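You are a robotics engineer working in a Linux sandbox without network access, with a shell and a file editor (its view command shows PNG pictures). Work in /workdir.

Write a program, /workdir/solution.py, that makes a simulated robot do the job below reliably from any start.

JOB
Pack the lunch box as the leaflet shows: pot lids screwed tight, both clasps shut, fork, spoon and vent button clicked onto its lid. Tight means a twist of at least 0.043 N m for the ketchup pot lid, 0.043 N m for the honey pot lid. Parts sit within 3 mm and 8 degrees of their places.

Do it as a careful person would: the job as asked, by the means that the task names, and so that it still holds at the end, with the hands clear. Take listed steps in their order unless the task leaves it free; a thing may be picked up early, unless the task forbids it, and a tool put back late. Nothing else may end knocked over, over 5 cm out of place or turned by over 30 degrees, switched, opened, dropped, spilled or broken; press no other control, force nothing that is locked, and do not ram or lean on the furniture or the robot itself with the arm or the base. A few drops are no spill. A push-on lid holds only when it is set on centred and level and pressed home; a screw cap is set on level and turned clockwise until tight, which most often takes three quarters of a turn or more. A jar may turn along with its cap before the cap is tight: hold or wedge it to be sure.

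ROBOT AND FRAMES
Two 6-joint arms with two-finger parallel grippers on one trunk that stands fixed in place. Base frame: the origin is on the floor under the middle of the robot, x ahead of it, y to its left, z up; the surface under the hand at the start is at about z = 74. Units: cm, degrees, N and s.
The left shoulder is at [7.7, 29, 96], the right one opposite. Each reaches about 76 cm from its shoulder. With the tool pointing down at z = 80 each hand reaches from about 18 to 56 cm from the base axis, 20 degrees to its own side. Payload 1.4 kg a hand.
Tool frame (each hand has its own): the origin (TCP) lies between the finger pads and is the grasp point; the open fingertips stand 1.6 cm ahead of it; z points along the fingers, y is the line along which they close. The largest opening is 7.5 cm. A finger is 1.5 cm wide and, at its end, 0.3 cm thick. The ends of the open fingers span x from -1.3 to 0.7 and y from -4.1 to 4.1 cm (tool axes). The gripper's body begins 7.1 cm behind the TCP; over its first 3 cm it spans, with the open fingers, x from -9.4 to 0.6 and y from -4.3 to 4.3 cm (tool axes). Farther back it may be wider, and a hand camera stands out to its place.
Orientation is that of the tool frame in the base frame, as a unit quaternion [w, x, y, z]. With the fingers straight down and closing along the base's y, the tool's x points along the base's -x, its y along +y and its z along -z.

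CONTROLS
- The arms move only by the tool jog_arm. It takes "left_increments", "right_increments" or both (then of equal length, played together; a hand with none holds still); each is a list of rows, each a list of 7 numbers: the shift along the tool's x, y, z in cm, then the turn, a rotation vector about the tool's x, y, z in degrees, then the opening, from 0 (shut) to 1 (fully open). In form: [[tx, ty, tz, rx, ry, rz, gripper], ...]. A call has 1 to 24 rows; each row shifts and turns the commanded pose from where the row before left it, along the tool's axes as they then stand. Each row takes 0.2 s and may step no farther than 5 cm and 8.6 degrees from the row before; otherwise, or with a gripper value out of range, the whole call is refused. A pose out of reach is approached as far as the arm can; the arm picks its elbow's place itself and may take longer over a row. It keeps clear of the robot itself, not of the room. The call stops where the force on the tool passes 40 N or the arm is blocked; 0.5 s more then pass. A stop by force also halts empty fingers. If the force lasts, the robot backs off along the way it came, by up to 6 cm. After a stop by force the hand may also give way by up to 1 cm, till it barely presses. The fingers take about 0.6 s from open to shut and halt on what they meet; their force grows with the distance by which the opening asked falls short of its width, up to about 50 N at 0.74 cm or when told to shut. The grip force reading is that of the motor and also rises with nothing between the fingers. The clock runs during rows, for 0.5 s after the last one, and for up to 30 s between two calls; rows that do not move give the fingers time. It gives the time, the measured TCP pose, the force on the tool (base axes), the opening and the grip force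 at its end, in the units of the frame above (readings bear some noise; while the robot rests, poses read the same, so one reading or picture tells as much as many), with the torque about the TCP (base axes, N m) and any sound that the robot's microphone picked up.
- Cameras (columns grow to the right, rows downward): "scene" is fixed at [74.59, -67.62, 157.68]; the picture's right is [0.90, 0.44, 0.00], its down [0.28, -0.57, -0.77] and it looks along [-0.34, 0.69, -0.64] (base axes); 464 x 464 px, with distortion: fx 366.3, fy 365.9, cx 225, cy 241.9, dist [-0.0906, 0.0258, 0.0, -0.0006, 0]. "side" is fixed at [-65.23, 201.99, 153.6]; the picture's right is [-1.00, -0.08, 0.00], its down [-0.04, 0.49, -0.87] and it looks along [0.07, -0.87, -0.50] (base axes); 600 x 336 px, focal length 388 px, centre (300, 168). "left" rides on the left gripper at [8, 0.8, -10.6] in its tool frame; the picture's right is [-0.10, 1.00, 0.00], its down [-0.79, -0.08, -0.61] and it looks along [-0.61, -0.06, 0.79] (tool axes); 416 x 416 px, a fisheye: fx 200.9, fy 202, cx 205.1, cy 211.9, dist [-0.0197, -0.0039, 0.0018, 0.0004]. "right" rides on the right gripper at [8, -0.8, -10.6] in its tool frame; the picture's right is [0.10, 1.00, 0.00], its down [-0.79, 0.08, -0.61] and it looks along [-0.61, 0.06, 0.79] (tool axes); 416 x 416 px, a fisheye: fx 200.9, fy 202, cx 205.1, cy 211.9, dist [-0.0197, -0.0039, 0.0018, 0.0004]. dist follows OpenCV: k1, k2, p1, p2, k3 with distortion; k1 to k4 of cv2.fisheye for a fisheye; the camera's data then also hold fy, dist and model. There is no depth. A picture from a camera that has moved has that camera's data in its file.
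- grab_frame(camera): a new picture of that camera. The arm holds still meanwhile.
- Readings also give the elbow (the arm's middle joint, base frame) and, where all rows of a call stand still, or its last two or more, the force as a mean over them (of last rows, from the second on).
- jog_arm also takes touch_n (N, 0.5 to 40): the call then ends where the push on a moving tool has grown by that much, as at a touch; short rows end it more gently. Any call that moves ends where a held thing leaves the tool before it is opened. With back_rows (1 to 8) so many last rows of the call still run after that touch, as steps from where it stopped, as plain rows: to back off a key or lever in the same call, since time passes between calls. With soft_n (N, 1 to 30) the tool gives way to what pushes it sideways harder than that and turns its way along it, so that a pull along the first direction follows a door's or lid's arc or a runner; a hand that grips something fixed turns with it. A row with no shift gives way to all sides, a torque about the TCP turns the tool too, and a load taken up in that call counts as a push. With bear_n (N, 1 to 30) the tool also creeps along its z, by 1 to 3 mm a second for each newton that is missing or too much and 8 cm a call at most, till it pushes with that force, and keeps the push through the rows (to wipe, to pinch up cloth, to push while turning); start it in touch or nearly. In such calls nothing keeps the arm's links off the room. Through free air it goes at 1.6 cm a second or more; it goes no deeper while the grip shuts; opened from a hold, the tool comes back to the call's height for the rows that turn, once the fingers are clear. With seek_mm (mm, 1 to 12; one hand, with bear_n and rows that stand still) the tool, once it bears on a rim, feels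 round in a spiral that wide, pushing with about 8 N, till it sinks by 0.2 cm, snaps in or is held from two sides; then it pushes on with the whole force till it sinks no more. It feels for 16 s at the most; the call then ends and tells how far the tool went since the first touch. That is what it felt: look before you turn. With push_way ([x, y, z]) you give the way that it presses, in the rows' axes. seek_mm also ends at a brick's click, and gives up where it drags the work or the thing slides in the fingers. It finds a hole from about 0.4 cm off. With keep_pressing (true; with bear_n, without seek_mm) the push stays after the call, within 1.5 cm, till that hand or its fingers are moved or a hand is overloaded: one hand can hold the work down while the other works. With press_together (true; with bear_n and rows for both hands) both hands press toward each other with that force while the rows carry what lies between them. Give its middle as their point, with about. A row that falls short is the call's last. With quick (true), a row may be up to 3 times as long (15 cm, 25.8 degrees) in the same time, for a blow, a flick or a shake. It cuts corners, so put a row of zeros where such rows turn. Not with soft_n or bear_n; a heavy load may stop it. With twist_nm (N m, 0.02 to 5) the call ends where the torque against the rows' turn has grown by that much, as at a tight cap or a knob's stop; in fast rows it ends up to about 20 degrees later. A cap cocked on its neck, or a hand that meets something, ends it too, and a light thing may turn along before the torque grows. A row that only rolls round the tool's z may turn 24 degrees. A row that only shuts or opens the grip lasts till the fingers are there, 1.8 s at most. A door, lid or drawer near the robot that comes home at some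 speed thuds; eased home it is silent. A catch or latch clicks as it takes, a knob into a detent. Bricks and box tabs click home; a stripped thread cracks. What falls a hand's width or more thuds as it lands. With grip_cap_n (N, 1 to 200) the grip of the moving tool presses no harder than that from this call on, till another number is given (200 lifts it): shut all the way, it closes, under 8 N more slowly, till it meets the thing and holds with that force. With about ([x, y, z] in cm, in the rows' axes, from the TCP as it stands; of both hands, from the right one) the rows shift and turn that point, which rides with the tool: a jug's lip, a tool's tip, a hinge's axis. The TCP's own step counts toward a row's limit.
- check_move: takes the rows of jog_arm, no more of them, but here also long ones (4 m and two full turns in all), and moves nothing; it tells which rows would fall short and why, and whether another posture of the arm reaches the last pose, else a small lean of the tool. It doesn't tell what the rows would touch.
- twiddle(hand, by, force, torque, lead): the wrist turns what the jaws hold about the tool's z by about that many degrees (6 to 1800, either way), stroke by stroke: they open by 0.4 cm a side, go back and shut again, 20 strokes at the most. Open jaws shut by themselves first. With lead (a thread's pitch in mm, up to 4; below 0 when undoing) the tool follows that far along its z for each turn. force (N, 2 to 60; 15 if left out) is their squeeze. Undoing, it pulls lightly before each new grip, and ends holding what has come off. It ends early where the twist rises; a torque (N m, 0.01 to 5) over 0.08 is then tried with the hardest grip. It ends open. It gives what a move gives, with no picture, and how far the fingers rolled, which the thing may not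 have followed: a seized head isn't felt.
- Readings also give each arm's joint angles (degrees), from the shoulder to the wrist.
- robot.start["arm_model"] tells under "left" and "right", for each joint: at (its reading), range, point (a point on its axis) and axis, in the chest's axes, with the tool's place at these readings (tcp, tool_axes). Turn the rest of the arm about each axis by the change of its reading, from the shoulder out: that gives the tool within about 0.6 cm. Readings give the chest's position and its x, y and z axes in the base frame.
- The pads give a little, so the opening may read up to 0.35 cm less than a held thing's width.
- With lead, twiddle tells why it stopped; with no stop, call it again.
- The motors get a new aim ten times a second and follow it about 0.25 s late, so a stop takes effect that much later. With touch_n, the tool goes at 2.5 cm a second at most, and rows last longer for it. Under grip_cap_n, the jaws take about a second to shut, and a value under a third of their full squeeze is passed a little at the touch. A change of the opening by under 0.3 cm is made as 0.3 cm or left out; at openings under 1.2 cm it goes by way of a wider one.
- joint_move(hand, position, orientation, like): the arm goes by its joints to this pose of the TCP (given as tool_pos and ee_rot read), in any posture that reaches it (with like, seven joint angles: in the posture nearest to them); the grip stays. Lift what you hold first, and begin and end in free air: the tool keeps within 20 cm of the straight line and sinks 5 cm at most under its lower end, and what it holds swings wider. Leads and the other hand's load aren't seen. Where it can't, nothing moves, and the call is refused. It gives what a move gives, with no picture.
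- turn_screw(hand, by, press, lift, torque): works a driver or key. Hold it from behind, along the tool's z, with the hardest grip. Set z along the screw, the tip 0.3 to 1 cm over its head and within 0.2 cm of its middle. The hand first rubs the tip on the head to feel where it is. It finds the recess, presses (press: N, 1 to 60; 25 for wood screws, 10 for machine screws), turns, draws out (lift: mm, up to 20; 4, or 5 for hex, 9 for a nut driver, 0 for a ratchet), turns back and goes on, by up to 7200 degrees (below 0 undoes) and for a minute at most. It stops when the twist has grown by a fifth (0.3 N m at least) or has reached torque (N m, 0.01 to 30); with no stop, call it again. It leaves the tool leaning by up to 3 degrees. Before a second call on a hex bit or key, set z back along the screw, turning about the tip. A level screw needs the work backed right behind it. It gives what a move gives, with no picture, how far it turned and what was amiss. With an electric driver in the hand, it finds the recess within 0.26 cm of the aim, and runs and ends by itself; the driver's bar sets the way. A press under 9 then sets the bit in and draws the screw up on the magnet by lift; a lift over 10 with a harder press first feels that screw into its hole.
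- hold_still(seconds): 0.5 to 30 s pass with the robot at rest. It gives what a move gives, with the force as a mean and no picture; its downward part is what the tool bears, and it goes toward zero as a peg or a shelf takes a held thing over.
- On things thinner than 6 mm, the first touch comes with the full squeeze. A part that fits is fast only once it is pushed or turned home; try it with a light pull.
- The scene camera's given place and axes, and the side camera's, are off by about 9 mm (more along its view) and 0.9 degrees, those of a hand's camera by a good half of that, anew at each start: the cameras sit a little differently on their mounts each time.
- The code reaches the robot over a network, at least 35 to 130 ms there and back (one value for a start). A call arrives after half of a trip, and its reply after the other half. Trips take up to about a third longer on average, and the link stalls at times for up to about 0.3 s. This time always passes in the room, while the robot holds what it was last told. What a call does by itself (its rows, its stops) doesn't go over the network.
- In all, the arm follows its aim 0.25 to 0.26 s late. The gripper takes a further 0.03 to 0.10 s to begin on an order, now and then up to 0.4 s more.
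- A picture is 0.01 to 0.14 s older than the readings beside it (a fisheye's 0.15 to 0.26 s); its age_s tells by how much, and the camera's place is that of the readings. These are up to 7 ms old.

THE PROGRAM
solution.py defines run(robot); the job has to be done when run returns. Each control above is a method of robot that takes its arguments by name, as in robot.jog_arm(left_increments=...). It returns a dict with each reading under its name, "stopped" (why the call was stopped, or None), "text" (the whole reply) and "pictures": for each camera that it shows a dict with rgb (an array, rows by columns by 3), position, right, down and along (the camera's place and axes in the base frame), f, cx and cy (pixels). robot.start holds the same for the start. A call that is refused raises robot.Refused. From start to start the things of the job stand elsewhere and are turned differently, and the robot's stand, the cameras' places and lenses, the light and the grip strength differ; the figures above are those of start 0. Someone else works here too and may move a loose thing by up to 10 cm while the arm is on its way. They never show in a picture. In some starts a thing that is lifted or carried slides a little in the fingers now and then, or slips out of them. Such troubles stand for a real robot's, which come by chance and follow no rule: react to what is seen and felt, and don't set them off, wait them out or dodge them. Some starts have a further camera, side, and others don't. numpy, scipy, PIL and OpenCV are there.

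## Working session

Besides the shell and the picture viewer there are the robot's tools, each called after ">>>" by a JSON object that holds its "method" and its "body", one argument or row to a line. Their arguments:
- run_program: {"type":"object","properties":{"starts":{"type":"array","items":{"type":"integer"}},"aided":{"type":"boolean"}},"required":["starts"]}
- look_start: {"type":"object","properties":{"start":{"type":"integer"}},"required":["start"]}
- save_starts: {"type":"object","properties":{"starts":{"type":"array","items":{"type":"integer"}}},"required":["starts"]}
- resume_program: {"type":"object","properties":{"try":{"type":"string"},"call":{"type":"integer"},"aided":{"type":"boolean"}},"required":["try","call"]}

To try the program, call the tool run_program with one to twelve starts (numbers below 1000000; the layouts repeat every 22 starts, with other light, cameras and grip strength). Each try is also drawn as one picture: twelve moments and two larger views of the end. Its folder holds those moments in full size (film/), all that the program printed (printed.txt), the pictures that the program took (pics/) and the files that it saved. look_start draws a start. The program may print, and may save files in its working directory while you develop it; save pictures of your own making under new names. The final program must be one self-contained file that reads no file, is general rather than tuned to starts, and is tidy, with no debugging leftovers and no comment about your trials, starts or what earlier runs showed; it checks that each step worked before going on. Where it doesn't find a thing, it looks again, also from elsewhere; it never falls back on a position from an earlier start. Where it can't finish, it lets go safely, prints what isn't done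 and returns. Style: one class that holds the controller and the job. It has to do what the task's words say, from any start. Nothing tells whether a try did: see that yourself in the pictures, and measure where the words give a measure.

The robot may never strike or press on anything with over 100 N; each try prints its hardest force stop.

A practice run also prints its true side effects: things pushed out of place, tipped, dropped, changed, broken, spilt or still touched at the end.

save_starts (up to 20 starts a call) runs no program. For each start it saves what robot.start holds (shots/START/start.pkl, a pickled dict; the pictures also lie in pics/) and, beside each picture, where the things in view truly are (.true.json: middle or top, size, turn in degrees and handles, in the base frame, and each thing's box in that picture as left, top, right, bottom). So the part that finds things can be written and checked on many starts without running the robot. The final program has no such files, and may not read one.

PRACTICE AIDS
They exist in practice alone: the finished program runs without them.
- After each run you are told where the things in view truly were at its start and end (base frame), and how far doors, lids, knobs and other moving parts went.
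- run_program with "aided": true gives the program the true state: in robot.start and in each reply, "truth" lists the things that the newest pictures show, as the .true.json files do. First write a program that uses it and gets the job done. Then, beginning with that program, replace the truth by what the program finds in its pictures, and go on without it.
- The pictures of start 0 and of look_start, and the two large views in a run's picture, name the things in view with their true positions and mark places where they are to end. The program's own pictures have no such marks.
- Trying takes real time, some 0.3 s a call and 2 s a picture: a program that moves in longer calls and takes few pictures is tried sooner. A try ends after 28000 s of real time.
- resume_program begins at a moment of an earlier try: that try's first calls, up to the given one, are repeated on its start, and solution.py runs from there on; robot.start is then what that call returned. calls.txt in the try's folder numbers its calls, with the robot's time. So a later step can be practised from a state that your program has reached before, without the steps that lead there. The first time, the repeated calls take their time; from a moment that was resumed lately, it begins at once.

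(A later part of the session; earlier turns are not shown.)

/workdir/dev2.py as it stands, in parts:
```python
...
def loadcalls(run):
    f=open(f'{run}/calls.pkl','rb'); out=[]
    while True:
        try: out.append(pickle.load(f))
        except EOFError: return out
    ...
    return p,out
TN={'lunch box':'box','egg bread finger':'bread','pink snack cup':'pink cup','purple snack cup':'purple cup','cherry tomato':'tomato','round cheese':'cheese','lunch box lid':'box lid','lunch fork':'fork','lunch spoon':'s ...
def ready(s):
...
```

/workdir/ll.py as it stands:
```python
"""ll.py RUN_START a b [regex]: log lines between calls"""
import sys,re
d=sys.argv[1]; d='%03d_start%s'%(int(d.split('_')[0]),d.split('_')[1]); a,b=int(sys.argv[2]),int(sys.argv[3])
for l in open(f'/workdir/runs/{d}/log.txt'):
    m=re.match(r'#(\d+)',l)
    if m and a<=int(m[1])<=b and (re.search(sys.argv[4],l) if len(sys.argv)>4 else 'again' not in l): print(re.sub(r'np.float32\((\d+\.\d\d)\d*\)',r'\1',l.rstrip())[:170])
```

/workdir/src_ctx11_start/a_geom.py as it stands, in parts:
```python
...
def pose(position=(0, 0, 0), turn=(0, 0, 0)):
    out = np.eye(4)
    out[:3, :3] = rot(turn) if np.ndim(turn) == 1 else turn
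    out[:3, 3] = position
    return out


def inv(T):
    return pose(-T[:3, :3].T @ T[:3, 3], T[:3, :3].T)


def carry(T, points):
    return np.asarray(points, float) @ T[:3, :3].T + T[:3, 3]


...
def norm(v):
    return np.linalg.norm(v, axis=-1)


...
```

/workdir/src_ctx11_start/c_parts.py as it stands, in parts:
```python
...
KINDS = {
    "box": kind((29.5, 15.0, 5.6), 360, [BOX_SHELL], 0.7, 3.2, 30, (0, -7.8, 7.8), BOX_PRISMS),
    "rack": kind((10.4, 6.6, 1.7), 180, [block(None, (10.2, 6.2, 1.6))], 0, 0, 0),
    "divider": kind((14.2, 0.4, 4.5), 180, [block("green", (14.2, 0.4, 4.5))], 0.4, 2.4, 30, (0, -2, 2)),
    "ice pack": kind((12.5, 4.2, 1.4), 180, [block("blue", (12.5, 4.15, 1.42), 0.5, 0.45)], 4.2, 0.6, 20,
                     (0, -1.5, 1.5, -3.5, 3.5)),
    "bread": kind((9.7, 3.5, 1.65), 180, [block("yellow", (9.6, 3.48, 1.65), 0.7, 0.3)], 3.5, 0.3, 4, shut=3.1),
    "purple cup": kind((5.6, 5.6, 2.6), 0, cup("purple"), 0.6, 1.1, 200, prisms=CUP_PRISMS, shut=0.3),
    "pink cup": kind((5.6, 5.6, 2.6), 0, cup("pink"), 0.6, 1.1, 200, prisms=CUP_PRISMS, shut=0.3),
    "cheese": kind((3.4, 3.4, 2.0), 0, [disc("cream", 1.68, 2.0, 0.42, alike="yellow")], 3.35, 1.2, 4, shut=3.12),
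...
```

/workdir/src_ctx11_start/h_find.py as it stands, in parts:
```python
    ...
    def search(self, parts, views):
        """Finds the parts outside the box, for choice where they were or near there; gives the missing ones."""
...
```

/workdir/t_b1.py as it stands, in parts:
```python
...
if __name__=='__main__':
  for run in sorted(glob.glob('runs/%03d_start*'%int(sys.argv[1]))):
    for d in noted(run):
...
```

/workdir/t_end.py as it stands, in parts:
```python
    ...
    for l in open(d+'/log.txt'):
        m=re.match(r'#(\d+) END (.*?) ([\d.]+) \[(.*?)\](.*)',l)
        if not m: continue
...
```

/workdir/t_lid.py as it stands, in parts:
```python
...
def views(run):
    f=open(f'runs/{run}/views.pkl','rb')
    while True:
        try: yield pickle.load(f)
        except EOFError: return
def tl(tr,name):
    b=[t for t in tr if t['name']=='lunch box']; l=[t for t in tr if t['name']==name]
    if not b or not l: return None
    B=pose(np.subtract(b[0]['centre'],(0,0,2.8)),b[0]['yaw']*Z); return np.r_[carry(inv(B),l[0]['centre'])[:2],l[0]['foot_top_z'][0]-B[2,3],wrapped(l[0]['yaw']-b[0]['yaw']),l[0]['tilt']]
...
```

```bash
cd /workdir && cat > t_lay.py <<'E'
"""t_lay.py regex RUNNOS: error of the estimate at the last measure, put, and true end (box frame)"""
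from t_lid import *
import re
NM={'bread':'egg bread finger','purple cup':'purple snack cup','pink cup':'pink snack cup','cheese':'round cheese','tomato':'cherry tomato'}
def tloc(tr,name,near):
    b=[t for t in tr if t['name']=='lunch box']; l=[t for t in tr if t['name']==NM.get(name,name)]
    if not b or not l: return None
    B=pose(np.subtract(b[0]['centre'],(0,0,2.8)),b[0]['yaw']*Z); return min((carry(inv(B),t['centre']) for t in l),key=lambda c:norm(c-near))
f2=lambda a:' '.join('%5.2f'%x for x in a)
for r in sys.argv[2:]:
 for run in sorted(glob.glob('runs/%03d_start*'%int(r))):
  run=run[5:]; C=loadcalls('runs/'+run); V={d['n']:{k:d[k] for k in ('things','part','tool')} for d in views(run) if ' measure ' in d['line']}; last=None
  for l in open(f'runs/{run}/log.txt'):
    m=re.match(r'#(\d+) (measure|put|END|PLAN) (.*)',l)
    if not m: continue
    n=int(m[1])
    if m[2]=='PLAN': pl=m[3].split()[-4:]
    if m[2]=='measure': last=n
    if m[2]=='put': put=np.array(re.search(r'\[(.*?)\]',l)[1].split(),float)
    if m[2]=='END' and re.search(sys.argv[1],l):
        d=V[last]; name=d['part'][0]; c=carry(inv(d['things'][0][1])@d['part'][1],KINDS[name].size[2]/2*Z); t=tloc(C[last][2].get('truth') or [],name,c)
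        s=min((s for s in dev.STEPS if s.name==name),key=lambda s:0); P=carry(s.place,KINDS[name].size[2]/2*Z); e=tloc(C[n][2].get('truth') or [],name,P+3*Z)
        if t is None or e is None: continue
        tx=(inv(d['things'][0][1])@d['tool'])[:3,0]
        print(run[1:].replace('start',''),n,name[:4],pl[0][0],pl[2][:-3],'tx',f2(tx[:2]),'| true-est',f2(t-c),'| put',f2(put[:3]),'| end',f2((e-P)[:2]),'| rest',f2((e-P)[:2]-put[:2]-(t-c)[:2]))
E
python3 t_lay.py 'ice|bread' 38 40
```

```text
38_1 260 ice  r 7 tx  0.00 -0.99 | true-est -0.00 -0.11 -0.01 | put -0.08  0.10  0.84 | end -0.11  0.02 | rest -0.02  0.03
38_1 285 brea r 14 tx -0.01 -0.97 | true-est -0.05 -0.01 -0.64 | put -0.12  0.17  0.64 | end -0.13  0.12 | rest  0.04 -0.04
38_4 277 ice  r 7 tx -0.00 -0.99 | true-est  0.04 -0.03  0.07 | put  0.08 -0.05  0.47 | end  0.09 -0.07 | rest -0.03  0.01
38_4 301 brea r 14 tx -0.00 -0.97 | true-est  0.07 -0.03 -0.01 | put -0.10  0.05  0.35 | end -0.11 -0.02 | rest -0.07 -0.04
38_4 392 brea r 14 tx  0.00 -0.97 | true-est  0.06 -0.16  0.02 | put -0.13  0.12  0.49 | end -0.09  0.08 | rest -0.02  0.11
38_5 220 ice  r 0 tx -0.01  1.00 | true-est  0.06  0.10  0.00 | put -0.01 -0.04  0.71 | end  0.02  0.23 | rest -0.03  0.17
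38_5 245 brea r 0 tx  0.01  1.00 | true-est  0.04 -0.06 -0.22 | put -0.03 -0.00  0.23 | end -0.05  0.05 | rest -0.06  0.10
38_5 267 brea r 0 tx  0.00  1.00 | true-est  0.06 -0.06 -0.33 | put -0.05 -0.04  0.20 | end -0.09 -0.05 | rest -0.10  0.05
38_6 267 ice  r 7 tx -0.01 -0.99 | true-est  0.12  0.01  0.07 | put -0.06  0.12  0.92 | end -0.03  0.09 | rest -0.09 -0.04
38_6 294 brea r 14 tx -0.00 -0.97 | true-est  0.05 -0.03  0.06 | put -0.10  0.02  0.30 | end -0.03  0.09 | rest  0.02  0.11
38_6 315 brea r 21 tx -0.00 -0.93 | true-est  0.02  0.01  0.00 | put  0.07  0.00  0.16 | end  0.27  0.04 | rest  0.18  0.02
38_6 340 brea l 0 tx  0.00 -1.00 | true-est  0.04 -0.02 -0.15 | put -0.06 -0.08  0.10 | end  0.05 -0.02 | rest  0.08  0.08
40_0 444 ice  r 7 tx -0.00 -0.99 | true-est -0.05  0.05 -0.08 | put  0.05 -0.05  0.58 | end  0.05 -0.08 | rest  0.05 -0.08
40_0 477 brea r 14 tx -0.00 -0.97 | true-est -0.02 -0.03  0.05 | put -0.07  0.12  0.45 | end -0.13 -0.00 | rest -0.04 -0.09
40_10 298 ice  r 7 tx  0.00 -0.99 | true-est  0.08  0.06 -0.04 | put  0.07 -0.10  0.55 | end  0.00 -0.14 | rest -0.15 -0.10
40_10 331 brea r 7 tx  0.01 -0.99 | true-est  0.12  0.00  0.04 | put -0.12  0.09  0.56 | end -0.01  0.26 | rest -0.01  0.17
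40_11 270 ice  r 7 tx -0.00 -0.99 | true-est  0.04  0.07  0.02 | put  0.03 -0.04  0.56 | end -0.00  0.00 | rest -0.07 -0.03
40_11 379 brea r 7 tx  0.00 -0.99 | true-est  0.03  0.16 -0.15 | put -0.07  0.16  0.46 | end -0.30  0.20 | rest -0.26 -0.12
40_11 403 brea r 7 tx  0.00 -0.99 | true-est -0.02  0.15 -0.20 | put  0.04  0.04  0.17 | end -0.10  0.10 | rest -0.12 -0.09
40_12 233 ice  r 7 tx -0.00 -0.99 | true-est  0.09  0.18  0.01 | put -0.03  0.07  0.68 | end  0.12  0.33 | rest  0.06  0.08
40_12 256 ice  l 0 tx  0.00 -1.00 | true-est  0.06  0.03 -0.08 | put -0.06 -0.05  0.54 | end -0.02 -0.26 | rest -0.03 -0.24
40_12 457 brea r 7 tx -0.00 -0.99 | true-est  0.12  0.04  0.01 | put  0.01 -0.00  0.19 | end -0.04 -0.04 | rest -0.17 -0.08
40_12 487 brea r 7 tx -0.00 -0.99 | true-est  0.16 -0.05 -0.06 | put  0.03  0.03  0.19 | end  0.00  0.05 | rest -0.19  0.07
40_2 240 ice  l 7 tx  0.00 -0.99 | true-est  0.03 -0.12 -0.01 | put -0.06 -0.00  0.46 | end  0.00 -0.14 | rest  0.03 -0.02
40_2 261 brea r 7 tx -0.00 -0.99 | true-est  0.02  0.08 -0.07 | put -0.02  0.08  0.23 | end -0.10  0.06 | rest -0.10 -0.10
40_2 283 brea r 7 tx  0.00 -0.99 | true-est  0.04 -0.02 -0.13 | put -0.05  0.01  0.18 | end -0.10 -0.14 | rest -0.09 -0.13
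40_3 247 ice  r 7 tx  0.00 -0.99 | true-est  0.04 -0.05  0.03 | put  0.01 -0.01  0.56 | end  0.19 -0.11 | rest  0.14 -0.05
40_3 348 brea r 7 tx  0.00 -0.99 | true-est  0.03  0.06 -0.21 | put -0.01 -0.04  0.10 | end -0.09  0.03 | rest -0.11  0.01
40_3 371 brea r 7 tx -0.00 -0.99 | true-est  0.06  0.04 -0.17 | put  0.02  0.01  0.06 | end  0.01  0.02 | rest -0.07 -0.03
40_9 266 ice  r 0 tx -0.00  1.00 | true-est -0.04  0.04  0.05 | put -0.04 -0.05  0.63 | end  0.05 -0.08 | rest  0.14 -0.07
40_9 296 brea r 0 tx -0.00  1.00 | true-est -0.04  0.03  0.37 | put  0.01 -0.16  0.31 | end  0.01 -0.17 | rest  0.04 -0.05
40_9 379 brea r 0 tx  0.01  1.00 | true-est -0.03 -0.11  0.15 | put  0.00 -0.04  0.23 | end -0.06 -0.36 | rest -0.03 -0.21
40_9 413 brea r 0 tx  0.00  1.00 | true-est  0.00 -0.55 -1.84 | put -0.03  0.01  0.15 | end -0.16 -0.32 | rest -0.13  0.22
```

```bash
cd /workdir && cat > t_x.py <<'E'
from dev2 import *
C=loadcalls('runs/'+sys.argv[1]); h=sys.argv[4]
for i,(n,k,r) in enumerate(C):
    if int(sys.argv[2])<=i<=int(sys.argv[3]):
        print(i,n[:4],[(len(b) if hasattr(b,'__len__') else b) for a,b in k.items()],r.get(h+'_tool_pos'),np.delete(r.get(h+'_joint angles',[0]*3),2), r.get(h+'_width'),r.get(h+'_grasp_force'),r.get(h+'_wrist_force'),(r.get('stopped') or '')[:50])
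E
python3 t_x.py 040_start0 456 474 right;  python3 t_x.py 040_start10 312 328 right
```

```text
456 jog_ [2] [37.84, 9.02, 79.99] [49.7 59.9 54.9 54.3 94.  28.6] 2.9 5.8 [-1.8, -0.8, 0.9] 
457 jog_ [2] [37.63, 8.75, 79.95] [49.7 59.9 54.9 55.1 94.  28.6] 2.9 5.5 [-4.4, -3.5, -0.2] 
458 jog_ [2] [37.75, 8.97, 79.97] [49.7 59.9 55.  54.5 94.  28.7] 2.9 5.7 [-0.4, -0.2, -0.9] 
459 jog_ [2] [37.67, 8.88, 79.65] [49.7 59.9 55.7 53.8 94.  28.6] 2.9 5.7 [1.8, 2.3, 0.4] 
460 jog_ [2] [37.48, 8.7, 79.12] [49.8 60.7 55.3 54.4 94.  28.7] 2.9 5.5 [-3.7, -4.2, 0.5] 
461 jog_ [2] [37.5, 8.81, 79.12] [49.8 60.9 54.9 54.6 94.  28.9] 2.9 5.9 [-0.9, -1.0, -1.1] 
462 jog_ [2] [37.54, 8.93, 79.11] [49.9 60.9 54.9 54.2 94.  28.8] 2.9 5.4 [-4.7, -6.7, 0.0] 
463 jog_ [2] [37.53, 8.92, 79.11] [49.9 60.9 54.9 54.3 94.  28.8] 2.9 5.7 [-2.8, -4.2, 0.2] 
464 jog_ [2] [37.62, 8.83, 79.15] [49.8 60.9 54.9 54.3 94.2 28.8] 2.9 6.1 [2.0, 1.4, -1.7] 
465 jog_ [2] [37.51, 8.79, 79.12] [49.8 60.9 54.9 54.5 94.1 28.8] 2.9 5.5 [-4.4, -5.8, 0.5] 
466 jog_ [2] [37.53, 8.75, 79.13] [49.8 60.9 54.9 54.6 94.1 28.8] 2.9 5.7 [0.8, 1.1, 0.0] 
467 jog_ [2] [37.53, 8.74, 79.11] [49.8 60.9 54.9 54.6 94.1 28.8] 2.9 5.5 [1.5, 0.8, 1.0] 
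468 jog_ [2] [37.49, 8.74, 79.13] [49.8 60.9 54.9 54.7 94.1 28.8] 2.9 5.5 [-3.8, -5.1, -1.0] 
469 jog_ [2] [37.64, 8.94, 79.39] [49.9 61.  54.2 55.  94.1 28.8] 2.9 5.5 [-3.6, -4.4, 0.3] 
470 jog_ [2] [37.64, 8.93, 79.41] [49.8 60.9 54.2 55.  94.1 28.8] 2.9 5.7 [1.9, 0.9, -0.2] 
471 jog_ [2] [37.49, 8.72, 79.14] [49.8 60.9 54.9 54.8 94.1 28.8] 2.9 5.4 [-2.6, -3.5, 0.0] 
472 jog_ [2] [37.55, 8.8, 79.15] [49.8 60.9 54.8 54.6 94.1 28.8] 2.9 5.6 [0.6, -0.2, -0.5] 
473 jog_ [200, 3] [37.56, 8.79, 79.16] [49.8 60.9 54.8 54.6 94.  28.8] 4.51 0.1 [-0.9, -0.7, -0.3] 
474 jog_ [8] [37.03, 8.59, 83.75] [50.1 57.7 50.4 62.7 94.  29. ] 4.51 0.0 [1.0, 0.2, -1.3] 
312 jog_ [2] [40.7, 3.55, 79.26] [42.1 61.  54.5 60.2 94.  40. ] 3.14 3.3 [-0.2, -0.4, -0.7] 
313 jog_ [2] [40.72, 3.49, 79.28] [42.  61.1 54.4 60.3 94.1 40. ] 3.14 3.3 [-3.4, -4.2, -0.4] 
314 jog_ [2] [40.81, 3.62, 79.25] [42.1 61.  54.5 59.9 94.1 40. ] 3.14 2.6 [1.0, 1.0, -0.2] 
315 jog_ [2] [40.72, 3.53, 79.16] [42.1 61.2 54.4 60.1 94.1 40. ] 3.14 2.6 [-1.8, -1.2, 1.7] 
316 jog_ [2] [40.65, 3.39, 79.18] [42.  61.2 54.3 60.6 94.2 40. ] 3.14 2.7 [-2.2, -2.8, 0.1] 
317 jog_ [2] [40.63, 3.38, 79.16] [42.1 61.3 54.3 60.6 94.2 40. ] 3.14 2.5 [-5.0, -4.6, -0.6] 
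318 jog_ [2] [40.63, 3.47, 79.12] [42.1 61.3 54.4 60.4 94.2 40. ] 3.14 3.5 [-1.4, -1.3, 2.0] 
319 jog_ [2] [40.65, 3.45, 79.14] [42.1 61.2 54.4 60.5 94.2 40. ] 3.14 2.7 [-0.2, -1.0, 0.1] 
320 jog_ [2] [40.6, 3.42, 79.13] [42.1 61.3 54.3 60.6 94.2 40. ] 3.14 2.9 [-3.7, -3.7, 0.5] 
321 jog_ [2] [40.62, 3.45, 79.06] [42.1 61.2 54.7 60.1 94.2 40. ] 3.14 3.2 [1.6, 1.7, 1.2] 
322 jog_ [2] [40.57, 3.4, 79.08] [42.1 61.3 54.6 60.4 94.2 40. ] 3.14 3.5 [-3.3, -3.9, -1.3] 
323 jog_ [2] [40.58, 3.42, 79.1] [42.1 61.3 54.5 60.4 94.2 40. ] 3.14 3.3 [-2.5, -3.2, -0.8] 
324 jog_ [2] [40.87, 3.65, 79.31] [42.1 61.2 54.  60.2 94.2 40. ] 3.14 2.8 [2.8, 1.4, 0.4] 
325 jog_ [2] [40.76, 3.55, 79.28] [42.1 61.2 54.1 60.4 94.2 40. ] 3.14 3.4 [4.5, 3.4, 0.6] 
326 jog_ [2] [40.68, 3.49, 79.29] [42.1 61.3 54.  60.7 94.2 40. ] 3.14 2.6 [-0.7, -0.5, 0.0] 
327 jog_ [200, 3] [40.74, 3.5, 79.31] [42.1 61.2 54.1 60.5 94.2 40. ] 4.55 0.0 [4.2, 3.9, -0.2] 
328 jog_ [6] [40.37, 3.71, 84.09] [42.5 58.3 48.7 68.7 94.2 40.4] 4.55 0.1 [-0.3, -2.2, -2.1] 
```

```bash
cd /workdir && python3 ll.py 40_0 444 477 | cut -c1-150;  python3 ll.py 40_10 298 331 | cut -c1-150; python3 - <<'E'
import sys; sys.argv=['x']
from t_lid import *
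for run,ns in (('040_start0',range(445,478)),('040_start10',range(299,332))):
    C=loadcalls('runs/'+run)
    for n in ns:
        for t in C[n][2].get('truth') or []:
            if C[n][0]=='grab_frame' and ('bread' in t['name'] or 'ice' in t['name']) and abs(t['centre'][1])<15 and t['centre'][0]>30: print(run,n,t['name'],t['centre'],t['foot_top_z'],t['tilt'],t['yaw'])
E
```

```text
#444 inspect ice pack [0.02 -.07 .16 .19 -.84 -.56] 0.98 0.30 (0.71, 198.14)
#444 inspect ice pack [0.02 -.07 .16 .19 -.84 -.56] 0.98 0.30 (0.94, np.float32(198.0))
#444 END ice pack 0.52 [0.01 -.07 .16 .19 -.84 -.56] [-7.75 -.08 .40 .00 .00]
#444 SAVED bread
#444 PLAN bread right 0.99 14.00 1.50
#446 locate bread [0.03 -.03 .09 -.54 .33 .15] 0.32 0.95 0.35
#450 down [0.11 .08 .11 .11 -.18 .16]
#451 !! [] stopped in row 9 (right hand): the held thing left the tool; the commanded pose is now the measured one
#451 picked [0.11 .09 .10 .14 -.21 .12] 2.90 5.50
#454 measure bread [-.05 .00 .07 .00 -.90 -.02] 0.89 0.41
#472 put [-.07 .12 .45 -.07 -.12 .24] 54.81 0.81
#477 inspect bread [-.12 .03 -.02 -.53 1.05 .22] 0.94 0.37 (0.74, 217.03)
#477 inspect bread [-.12 .03 -.02 -.53 1.05 .22] 0.94 0.37 (0.95, 195.64)
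#477 END bread 0.52 [-.10 .04 -.02 -.53 1.05 .22] [-7.93 -.00 1.80 -180.0 .00]
#477 SAVED bread
#477 PLAN bread right 1.18 21.00 1.50
#298 inspect ice pack [0.01 -.17 .16 .02 .99 -.01] 0.92 0.37 (0.88, 268.24)
#298 inspect ice pack [0.01 -.17 .16 .02 .99 -.01] 0.92 0.37 (0.99, 212.43)
#298 END ice pack 0.80 [0.02 -.17 .16 .02 .99 -.01] [-7.80 -.14 .40 -180.0 .00]
#298 SAVED bread
#298 PLAN bread right 0.65 7.00 1.41
#301 locate bread [-.03 -.06 .06 .08 .21 .67] 0.26 0.97 0.39
#305 down [-.03 .10 .09 .23 -.21 .32]
#306 picked [-.08 .16 .08 .44 -.10 .39] 3.14 2.50
#310 measure bread [-.01 -.00 -.04 .66 -1.70 .53] 0.92 0.44
#326 put [-.12 .09 .56 .73 -.20 .19] 54.01 0.81
#331 inspect bread [0.01 .32 .05 -.95 -.64 .48] 0.92 0.47 (0.92, 279.26)
#331 inspect bread [0.01 .32 .05 -.95 -.64 .48] 0.92 0.47 (0.98, 215.13)
#331 END bread 1.61 [-.00 .34 .05 -.95 -.64 .48] [-7.81 .26 1.80 1.00 .00]
#331 PLAN bread left 0.35 0.00 0.75
040_start0 446 ice pack [37.7, 9.2, 75.9] [75.2, 76.6] 0 -67.0
040_start0 454 ice pack [37.7, 9.2, 75.9] [75.2, 76.6] 0 -67.0
040_start0 454 egg bread finger [37.7, 9.2, 82.1] [81.2, 82.9] 0 113.0
040_start0 475 ice pack [37.7, 9.2, 75.9] [75.2, 76.6] 0 -67.0
040_start0 475 egg bread finger [37.7, 9.4, 77.4] [76.6, 78.2] 0 113.0
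040_start0 477 ice pack [37.7, 9.2, 75.9] [75.2, 76.6] 0 -67.0
040_start0 477 egg bread finger [37.7, 9.4, 77.4] [76.6, 78.2] 0 113.0
040_start10 301 ice pack [40.7, 3.2, 75.9] [75.2, 76.6] 0 89.0
040_start10 310 ice pack [40.7, 3.2, 75.9] [75.2, 76.6] 0 89.0
040_start10 310 egg bread finger [40.7, 3.0, 82.5] [81.7, 83.3] 1 -91.0
040_start10 329 ice pack [40.7, 3.2, 75.9] [75.2, 76.6] 0 89.0
040_start10 329 egg bread finger [41.1, 3.2, 77.4] [76.6, 78.2] 0 -90.0
040_start10 331 ice pack [40.7, 3.2, 75.9] [75.2, 76.6] 0 89.0
040_start10 331 egg bread finger [41.1, 3.2, 77.4] [76.6, 78.2] 0 -90.0
```

```bash
cd /workdir && python3 t_lay.py 'cup|chee|toma' 38 40
```

```text
38_4 417 purp r 15 tx  0.95 -0.29 | true-est -0.07 -0.17  0.16 | put -0.06  0.05  0.43 | end -0.13 -0.07 | rest  0.00  0.05
38_4 439 pink r 13 tx  0.97  0.26 | true-est -0.12  0.21  0.18 | put -0.09  0.13  0.40 | end -0.15  0.64 | rest  0.06  0.31
38_4 521 pink l 15 tx -0.95  0.28 | true-est  0.04  0.26  0.20 | put -0.08  0.01  0.11 | end -0.04  0.21 | rest -0.01 -0.06
38_4 541 pink l 15 tx -0.95  0.28 | true-est  0.09  0.26  0.07 | put  0.02 -0.16  0.11 | end  0.20 -0.05 | rest  0.09 -0.15
38_4 563 chee r 0 tx  0.50 -0.87 | true-est -0.00  0.11 -0.02 | put -0.04  0.14  1.33 | end -0.08  0.13 | rest -0.04 -0.12
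38_4 585 toma r 14 tx  0.48 -0.84 | true-est  0.03 -0.06  0.13 | put -0.03  0.09  0.34 | end  0.23  0.04 | rest  0.22  0.02
38_5 292 purp r 13 tx -0.97 -0.26 | true-est  0.24  0.15  0.06 | put  0.01 -0.01  0.22 | end  0.14  0.20 | rest -0.11  0.06
38_5 313 pink r 13 tx -0.97  0.26 | true-est  0.11 -0.11  0.22 | put  0.01  0.01  0.10 | end -0.12  0.11 | rest -0.23  0.22
38_5 333 chee r 7 tx -0.00  0.99 | true-est -0.06 -0.08 -0.13 | put -0.01  0.06  0.62 | end -0.03  0.05 | rest  0.04  0.07
38_5 357 toma r 0 tx -0.01  1.00 | true-est -0.04 -0.01 -0.02 | put -0.05  0.09  0.34 | end -0.17  0.24 | rest -0.09  0.17
38_6 422 purp r 19 tx  0.92 -0.31 | true-est  0.04 -0.07  0.26 | put  0.03 -0.07 -0.06 | end  0.06 -0.28 | rest -0.01 -0.14
38_6 445 pink l 13 tx -0.97  0.26 | true-est  0.21  0.24  0.07 | put  0.02  0.03  0.15 | end  0.21  0.64 | rest -0.01  0.37
38_6 472 pink l 15 tx -0.95  0.28 | true-est  0.04  0.10  0.08 | put -0.02 -0.21  0.17 | end -0.12 -0.01 | rest -0.13  0.10
38_6 494 chee r 0 tx  0.87 -0.50 | true-est -0.06  0.01  0.04 | put  0.02  0.05  1.01 | end  0.02  0.03 | rest  0.06 -0.03
38_6 521 toma r 14 tx  0.49 -0.84 | true-est  0.05  0.01  0.01 | put -0.12  0.12  0.39 | end -0.20  0.11 | rest -0.12 -0.02
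40_11 443 purp r 13 tx  0.96 -0.27 | true-est -0.20  0.23 -0.17 | put -0.07  0.09  0.34 | end -0.20  0.10 | rest  0.07 -0.22
40_11 469 pink r 13 tx  0.96  0.26 | true-est -0.01 -0.05  0.12 | put -0.03  0.06  0.23 | end  0.10  0.00 | rest  0.14 -0.01
40_11 493 chee r 0 tx  0.70 -0.71 | true-est -0.04  0.02  0.05 | put  0.05  0.06  0.92 | end -0.20  0.20 | rest -0.21  0.12
40_11 526 toma r 0 tx  1.00  0.00 | true-est  0.06  0.01 -0.02 | put -0.03  0.12  0.46 | end  0.10  0.20 | rest  0.07  0.07
40_12 511 purp r 15 tx  0.95 -0.28 | true-est  0.02  0.16  0.04 | put  0.07 -0.05  0.05 | end  0.08  0.20 | rest -0.01  0.08
40_12 536 purp l 15 tx -0.95 -0.29 | true-est  0.08  0.03  0.18 | put -0.01  0.04  0.25 | end  0.03 -0.43 | rest -0.04 -0.51
40_12 566 purp l 15 tx -0.95 -0.29 | true-est  0.08  0.15 -0.03 | put  0.00  0.07  0.28 | end  0.02  0.33 | rest -0.05  0.11
40_12 597 pink l 15 tx -0.95  0.29 | true-est -0.10 -0.04  0.33 | put  0.07  0.05  0.25 | end -0.18  0.06 | rest -0.16  0.06
40_12 625 chee r 14 tx -0.25 -0.94 | true-est  0.08 -0.03 -0.01 | put -0.00  0.04  1.12 | end  0.06  0.42 | rest -0.02  0.41
40_12 649 toma r 0 tx  1.00 -0.00 | true-est  0.18 -0.07  0.07 | put  0.02 -0.01  0.37 | end  0.08  0.17 | rest -0.12  0.25
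40_2 309 purp r 15 tx  0.95 -0.28 | true-est -0.16 -0.02  0.30 | put  0.01  0.03  0.21 | end -0.32 -0.71 | rest -0.17 -0.72
40_2 336 purp r 15 tx  0.95 -0.28 | true-est -0.05  0.00  0.39 | put  0.02  0.04  0.25 | end -0.03 -0.50 | rest -0.00 -0.54
40_2 360 purp r 15 tx  0.95 -0.29 | true-est -0.10 -0.03  0.31 | put  0.06 -0.07  0.08 | end  0.08 -0.80 | rest  0.12 -0.70
40_2 404 pink r 13 tx  0.96  0.26 | true-est -0.09 -0.05  0.42 | put -0.03  0.14  0.45 | end  0.33  0.41 | rest  0.45  0.31
40_2 502 pink r 15 tx  0.95  0.28 | true-est -0.05 -0.05  0.13 | put -0.00  0.02  0.27 | end  0.14 -0.10 | rest  0.19 -0.07
40_2 527 pink r 13 tx  0.97  0.26 | true-est -0.10 -0.13  0.12 | put -0.03  0.01  0.25 | end -0.27  0.40 | rest -0.14  0.52
40_2 549 pink r 15 tx  0.95  0.28 | true-est -0.07 -0.20  0.17 | put -0.04  0.02  0.21 | end -0.16 -0.30 | rest -0.05 -0.12
40_2 569 chee r 7 tx  0.49 -0.86 | true-est  0.08  0.01  0.07 | put  0.09 -0.04  0.87 | end  0.17 -0.40 | rest -0.00 -0.37
40_2 592 toma r 0 tx  0.97  0.26 | true-est  0.06 -0.02  0.03 | put  0.05  0.00  0.17 | end  0.04  0.00 | rest -0.07  0.02
40_3 397 purp r 13 tx  0.97 -0.26 | true-est  0.08  0.28  0.12 | put  0.05 -0.02  0.08 | end  0.06  0.15 | rest -0.07 -0.11
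40_3 420 pink r 13 tx  0.97  0.26 | true-est -0.10 -0.27 -0.01 | put  0.01  0.08  0.23 | end  0.05 -0.06 | rest  0.14  0.12
40_3 446 chee r 14 tx -0.26 -0.94 | true-est  0.01  0.16 -0.28 | put -0.03  0.02  0.91 | end  0.06  0.15 | rest  0.08 -0.03
40_3 467 toma r 0 tx  1.00 -0.00 | true-est  0.06  0.09  0.04 | put  0.04  0.03  0.48 | end  0.18  0.12 | rest  0.08 -0.01
40_9 436 purp r 13 tx -0.97 -0.26 | true-est  0.05  0.17  0.13 | put -0.02 -0.06  0.19 | end  0.04  0.11 | rest  0.00 -0.00
40_9 473 pink r 13 tx -0.96  0.26 | true-est -0.00 -0.19 -0.08 | put  0.03 -0.08  0.19 | end -0.08 -0.20 | rest -0.10  0.07
40_9 498 chee l 14 tx  0.94  0.25 | true-est -0.10 -0.02 -0.10 | put  0.03 -0.04  1.01 | end  0.09 -0.02 | rest  0.17  0.03
```

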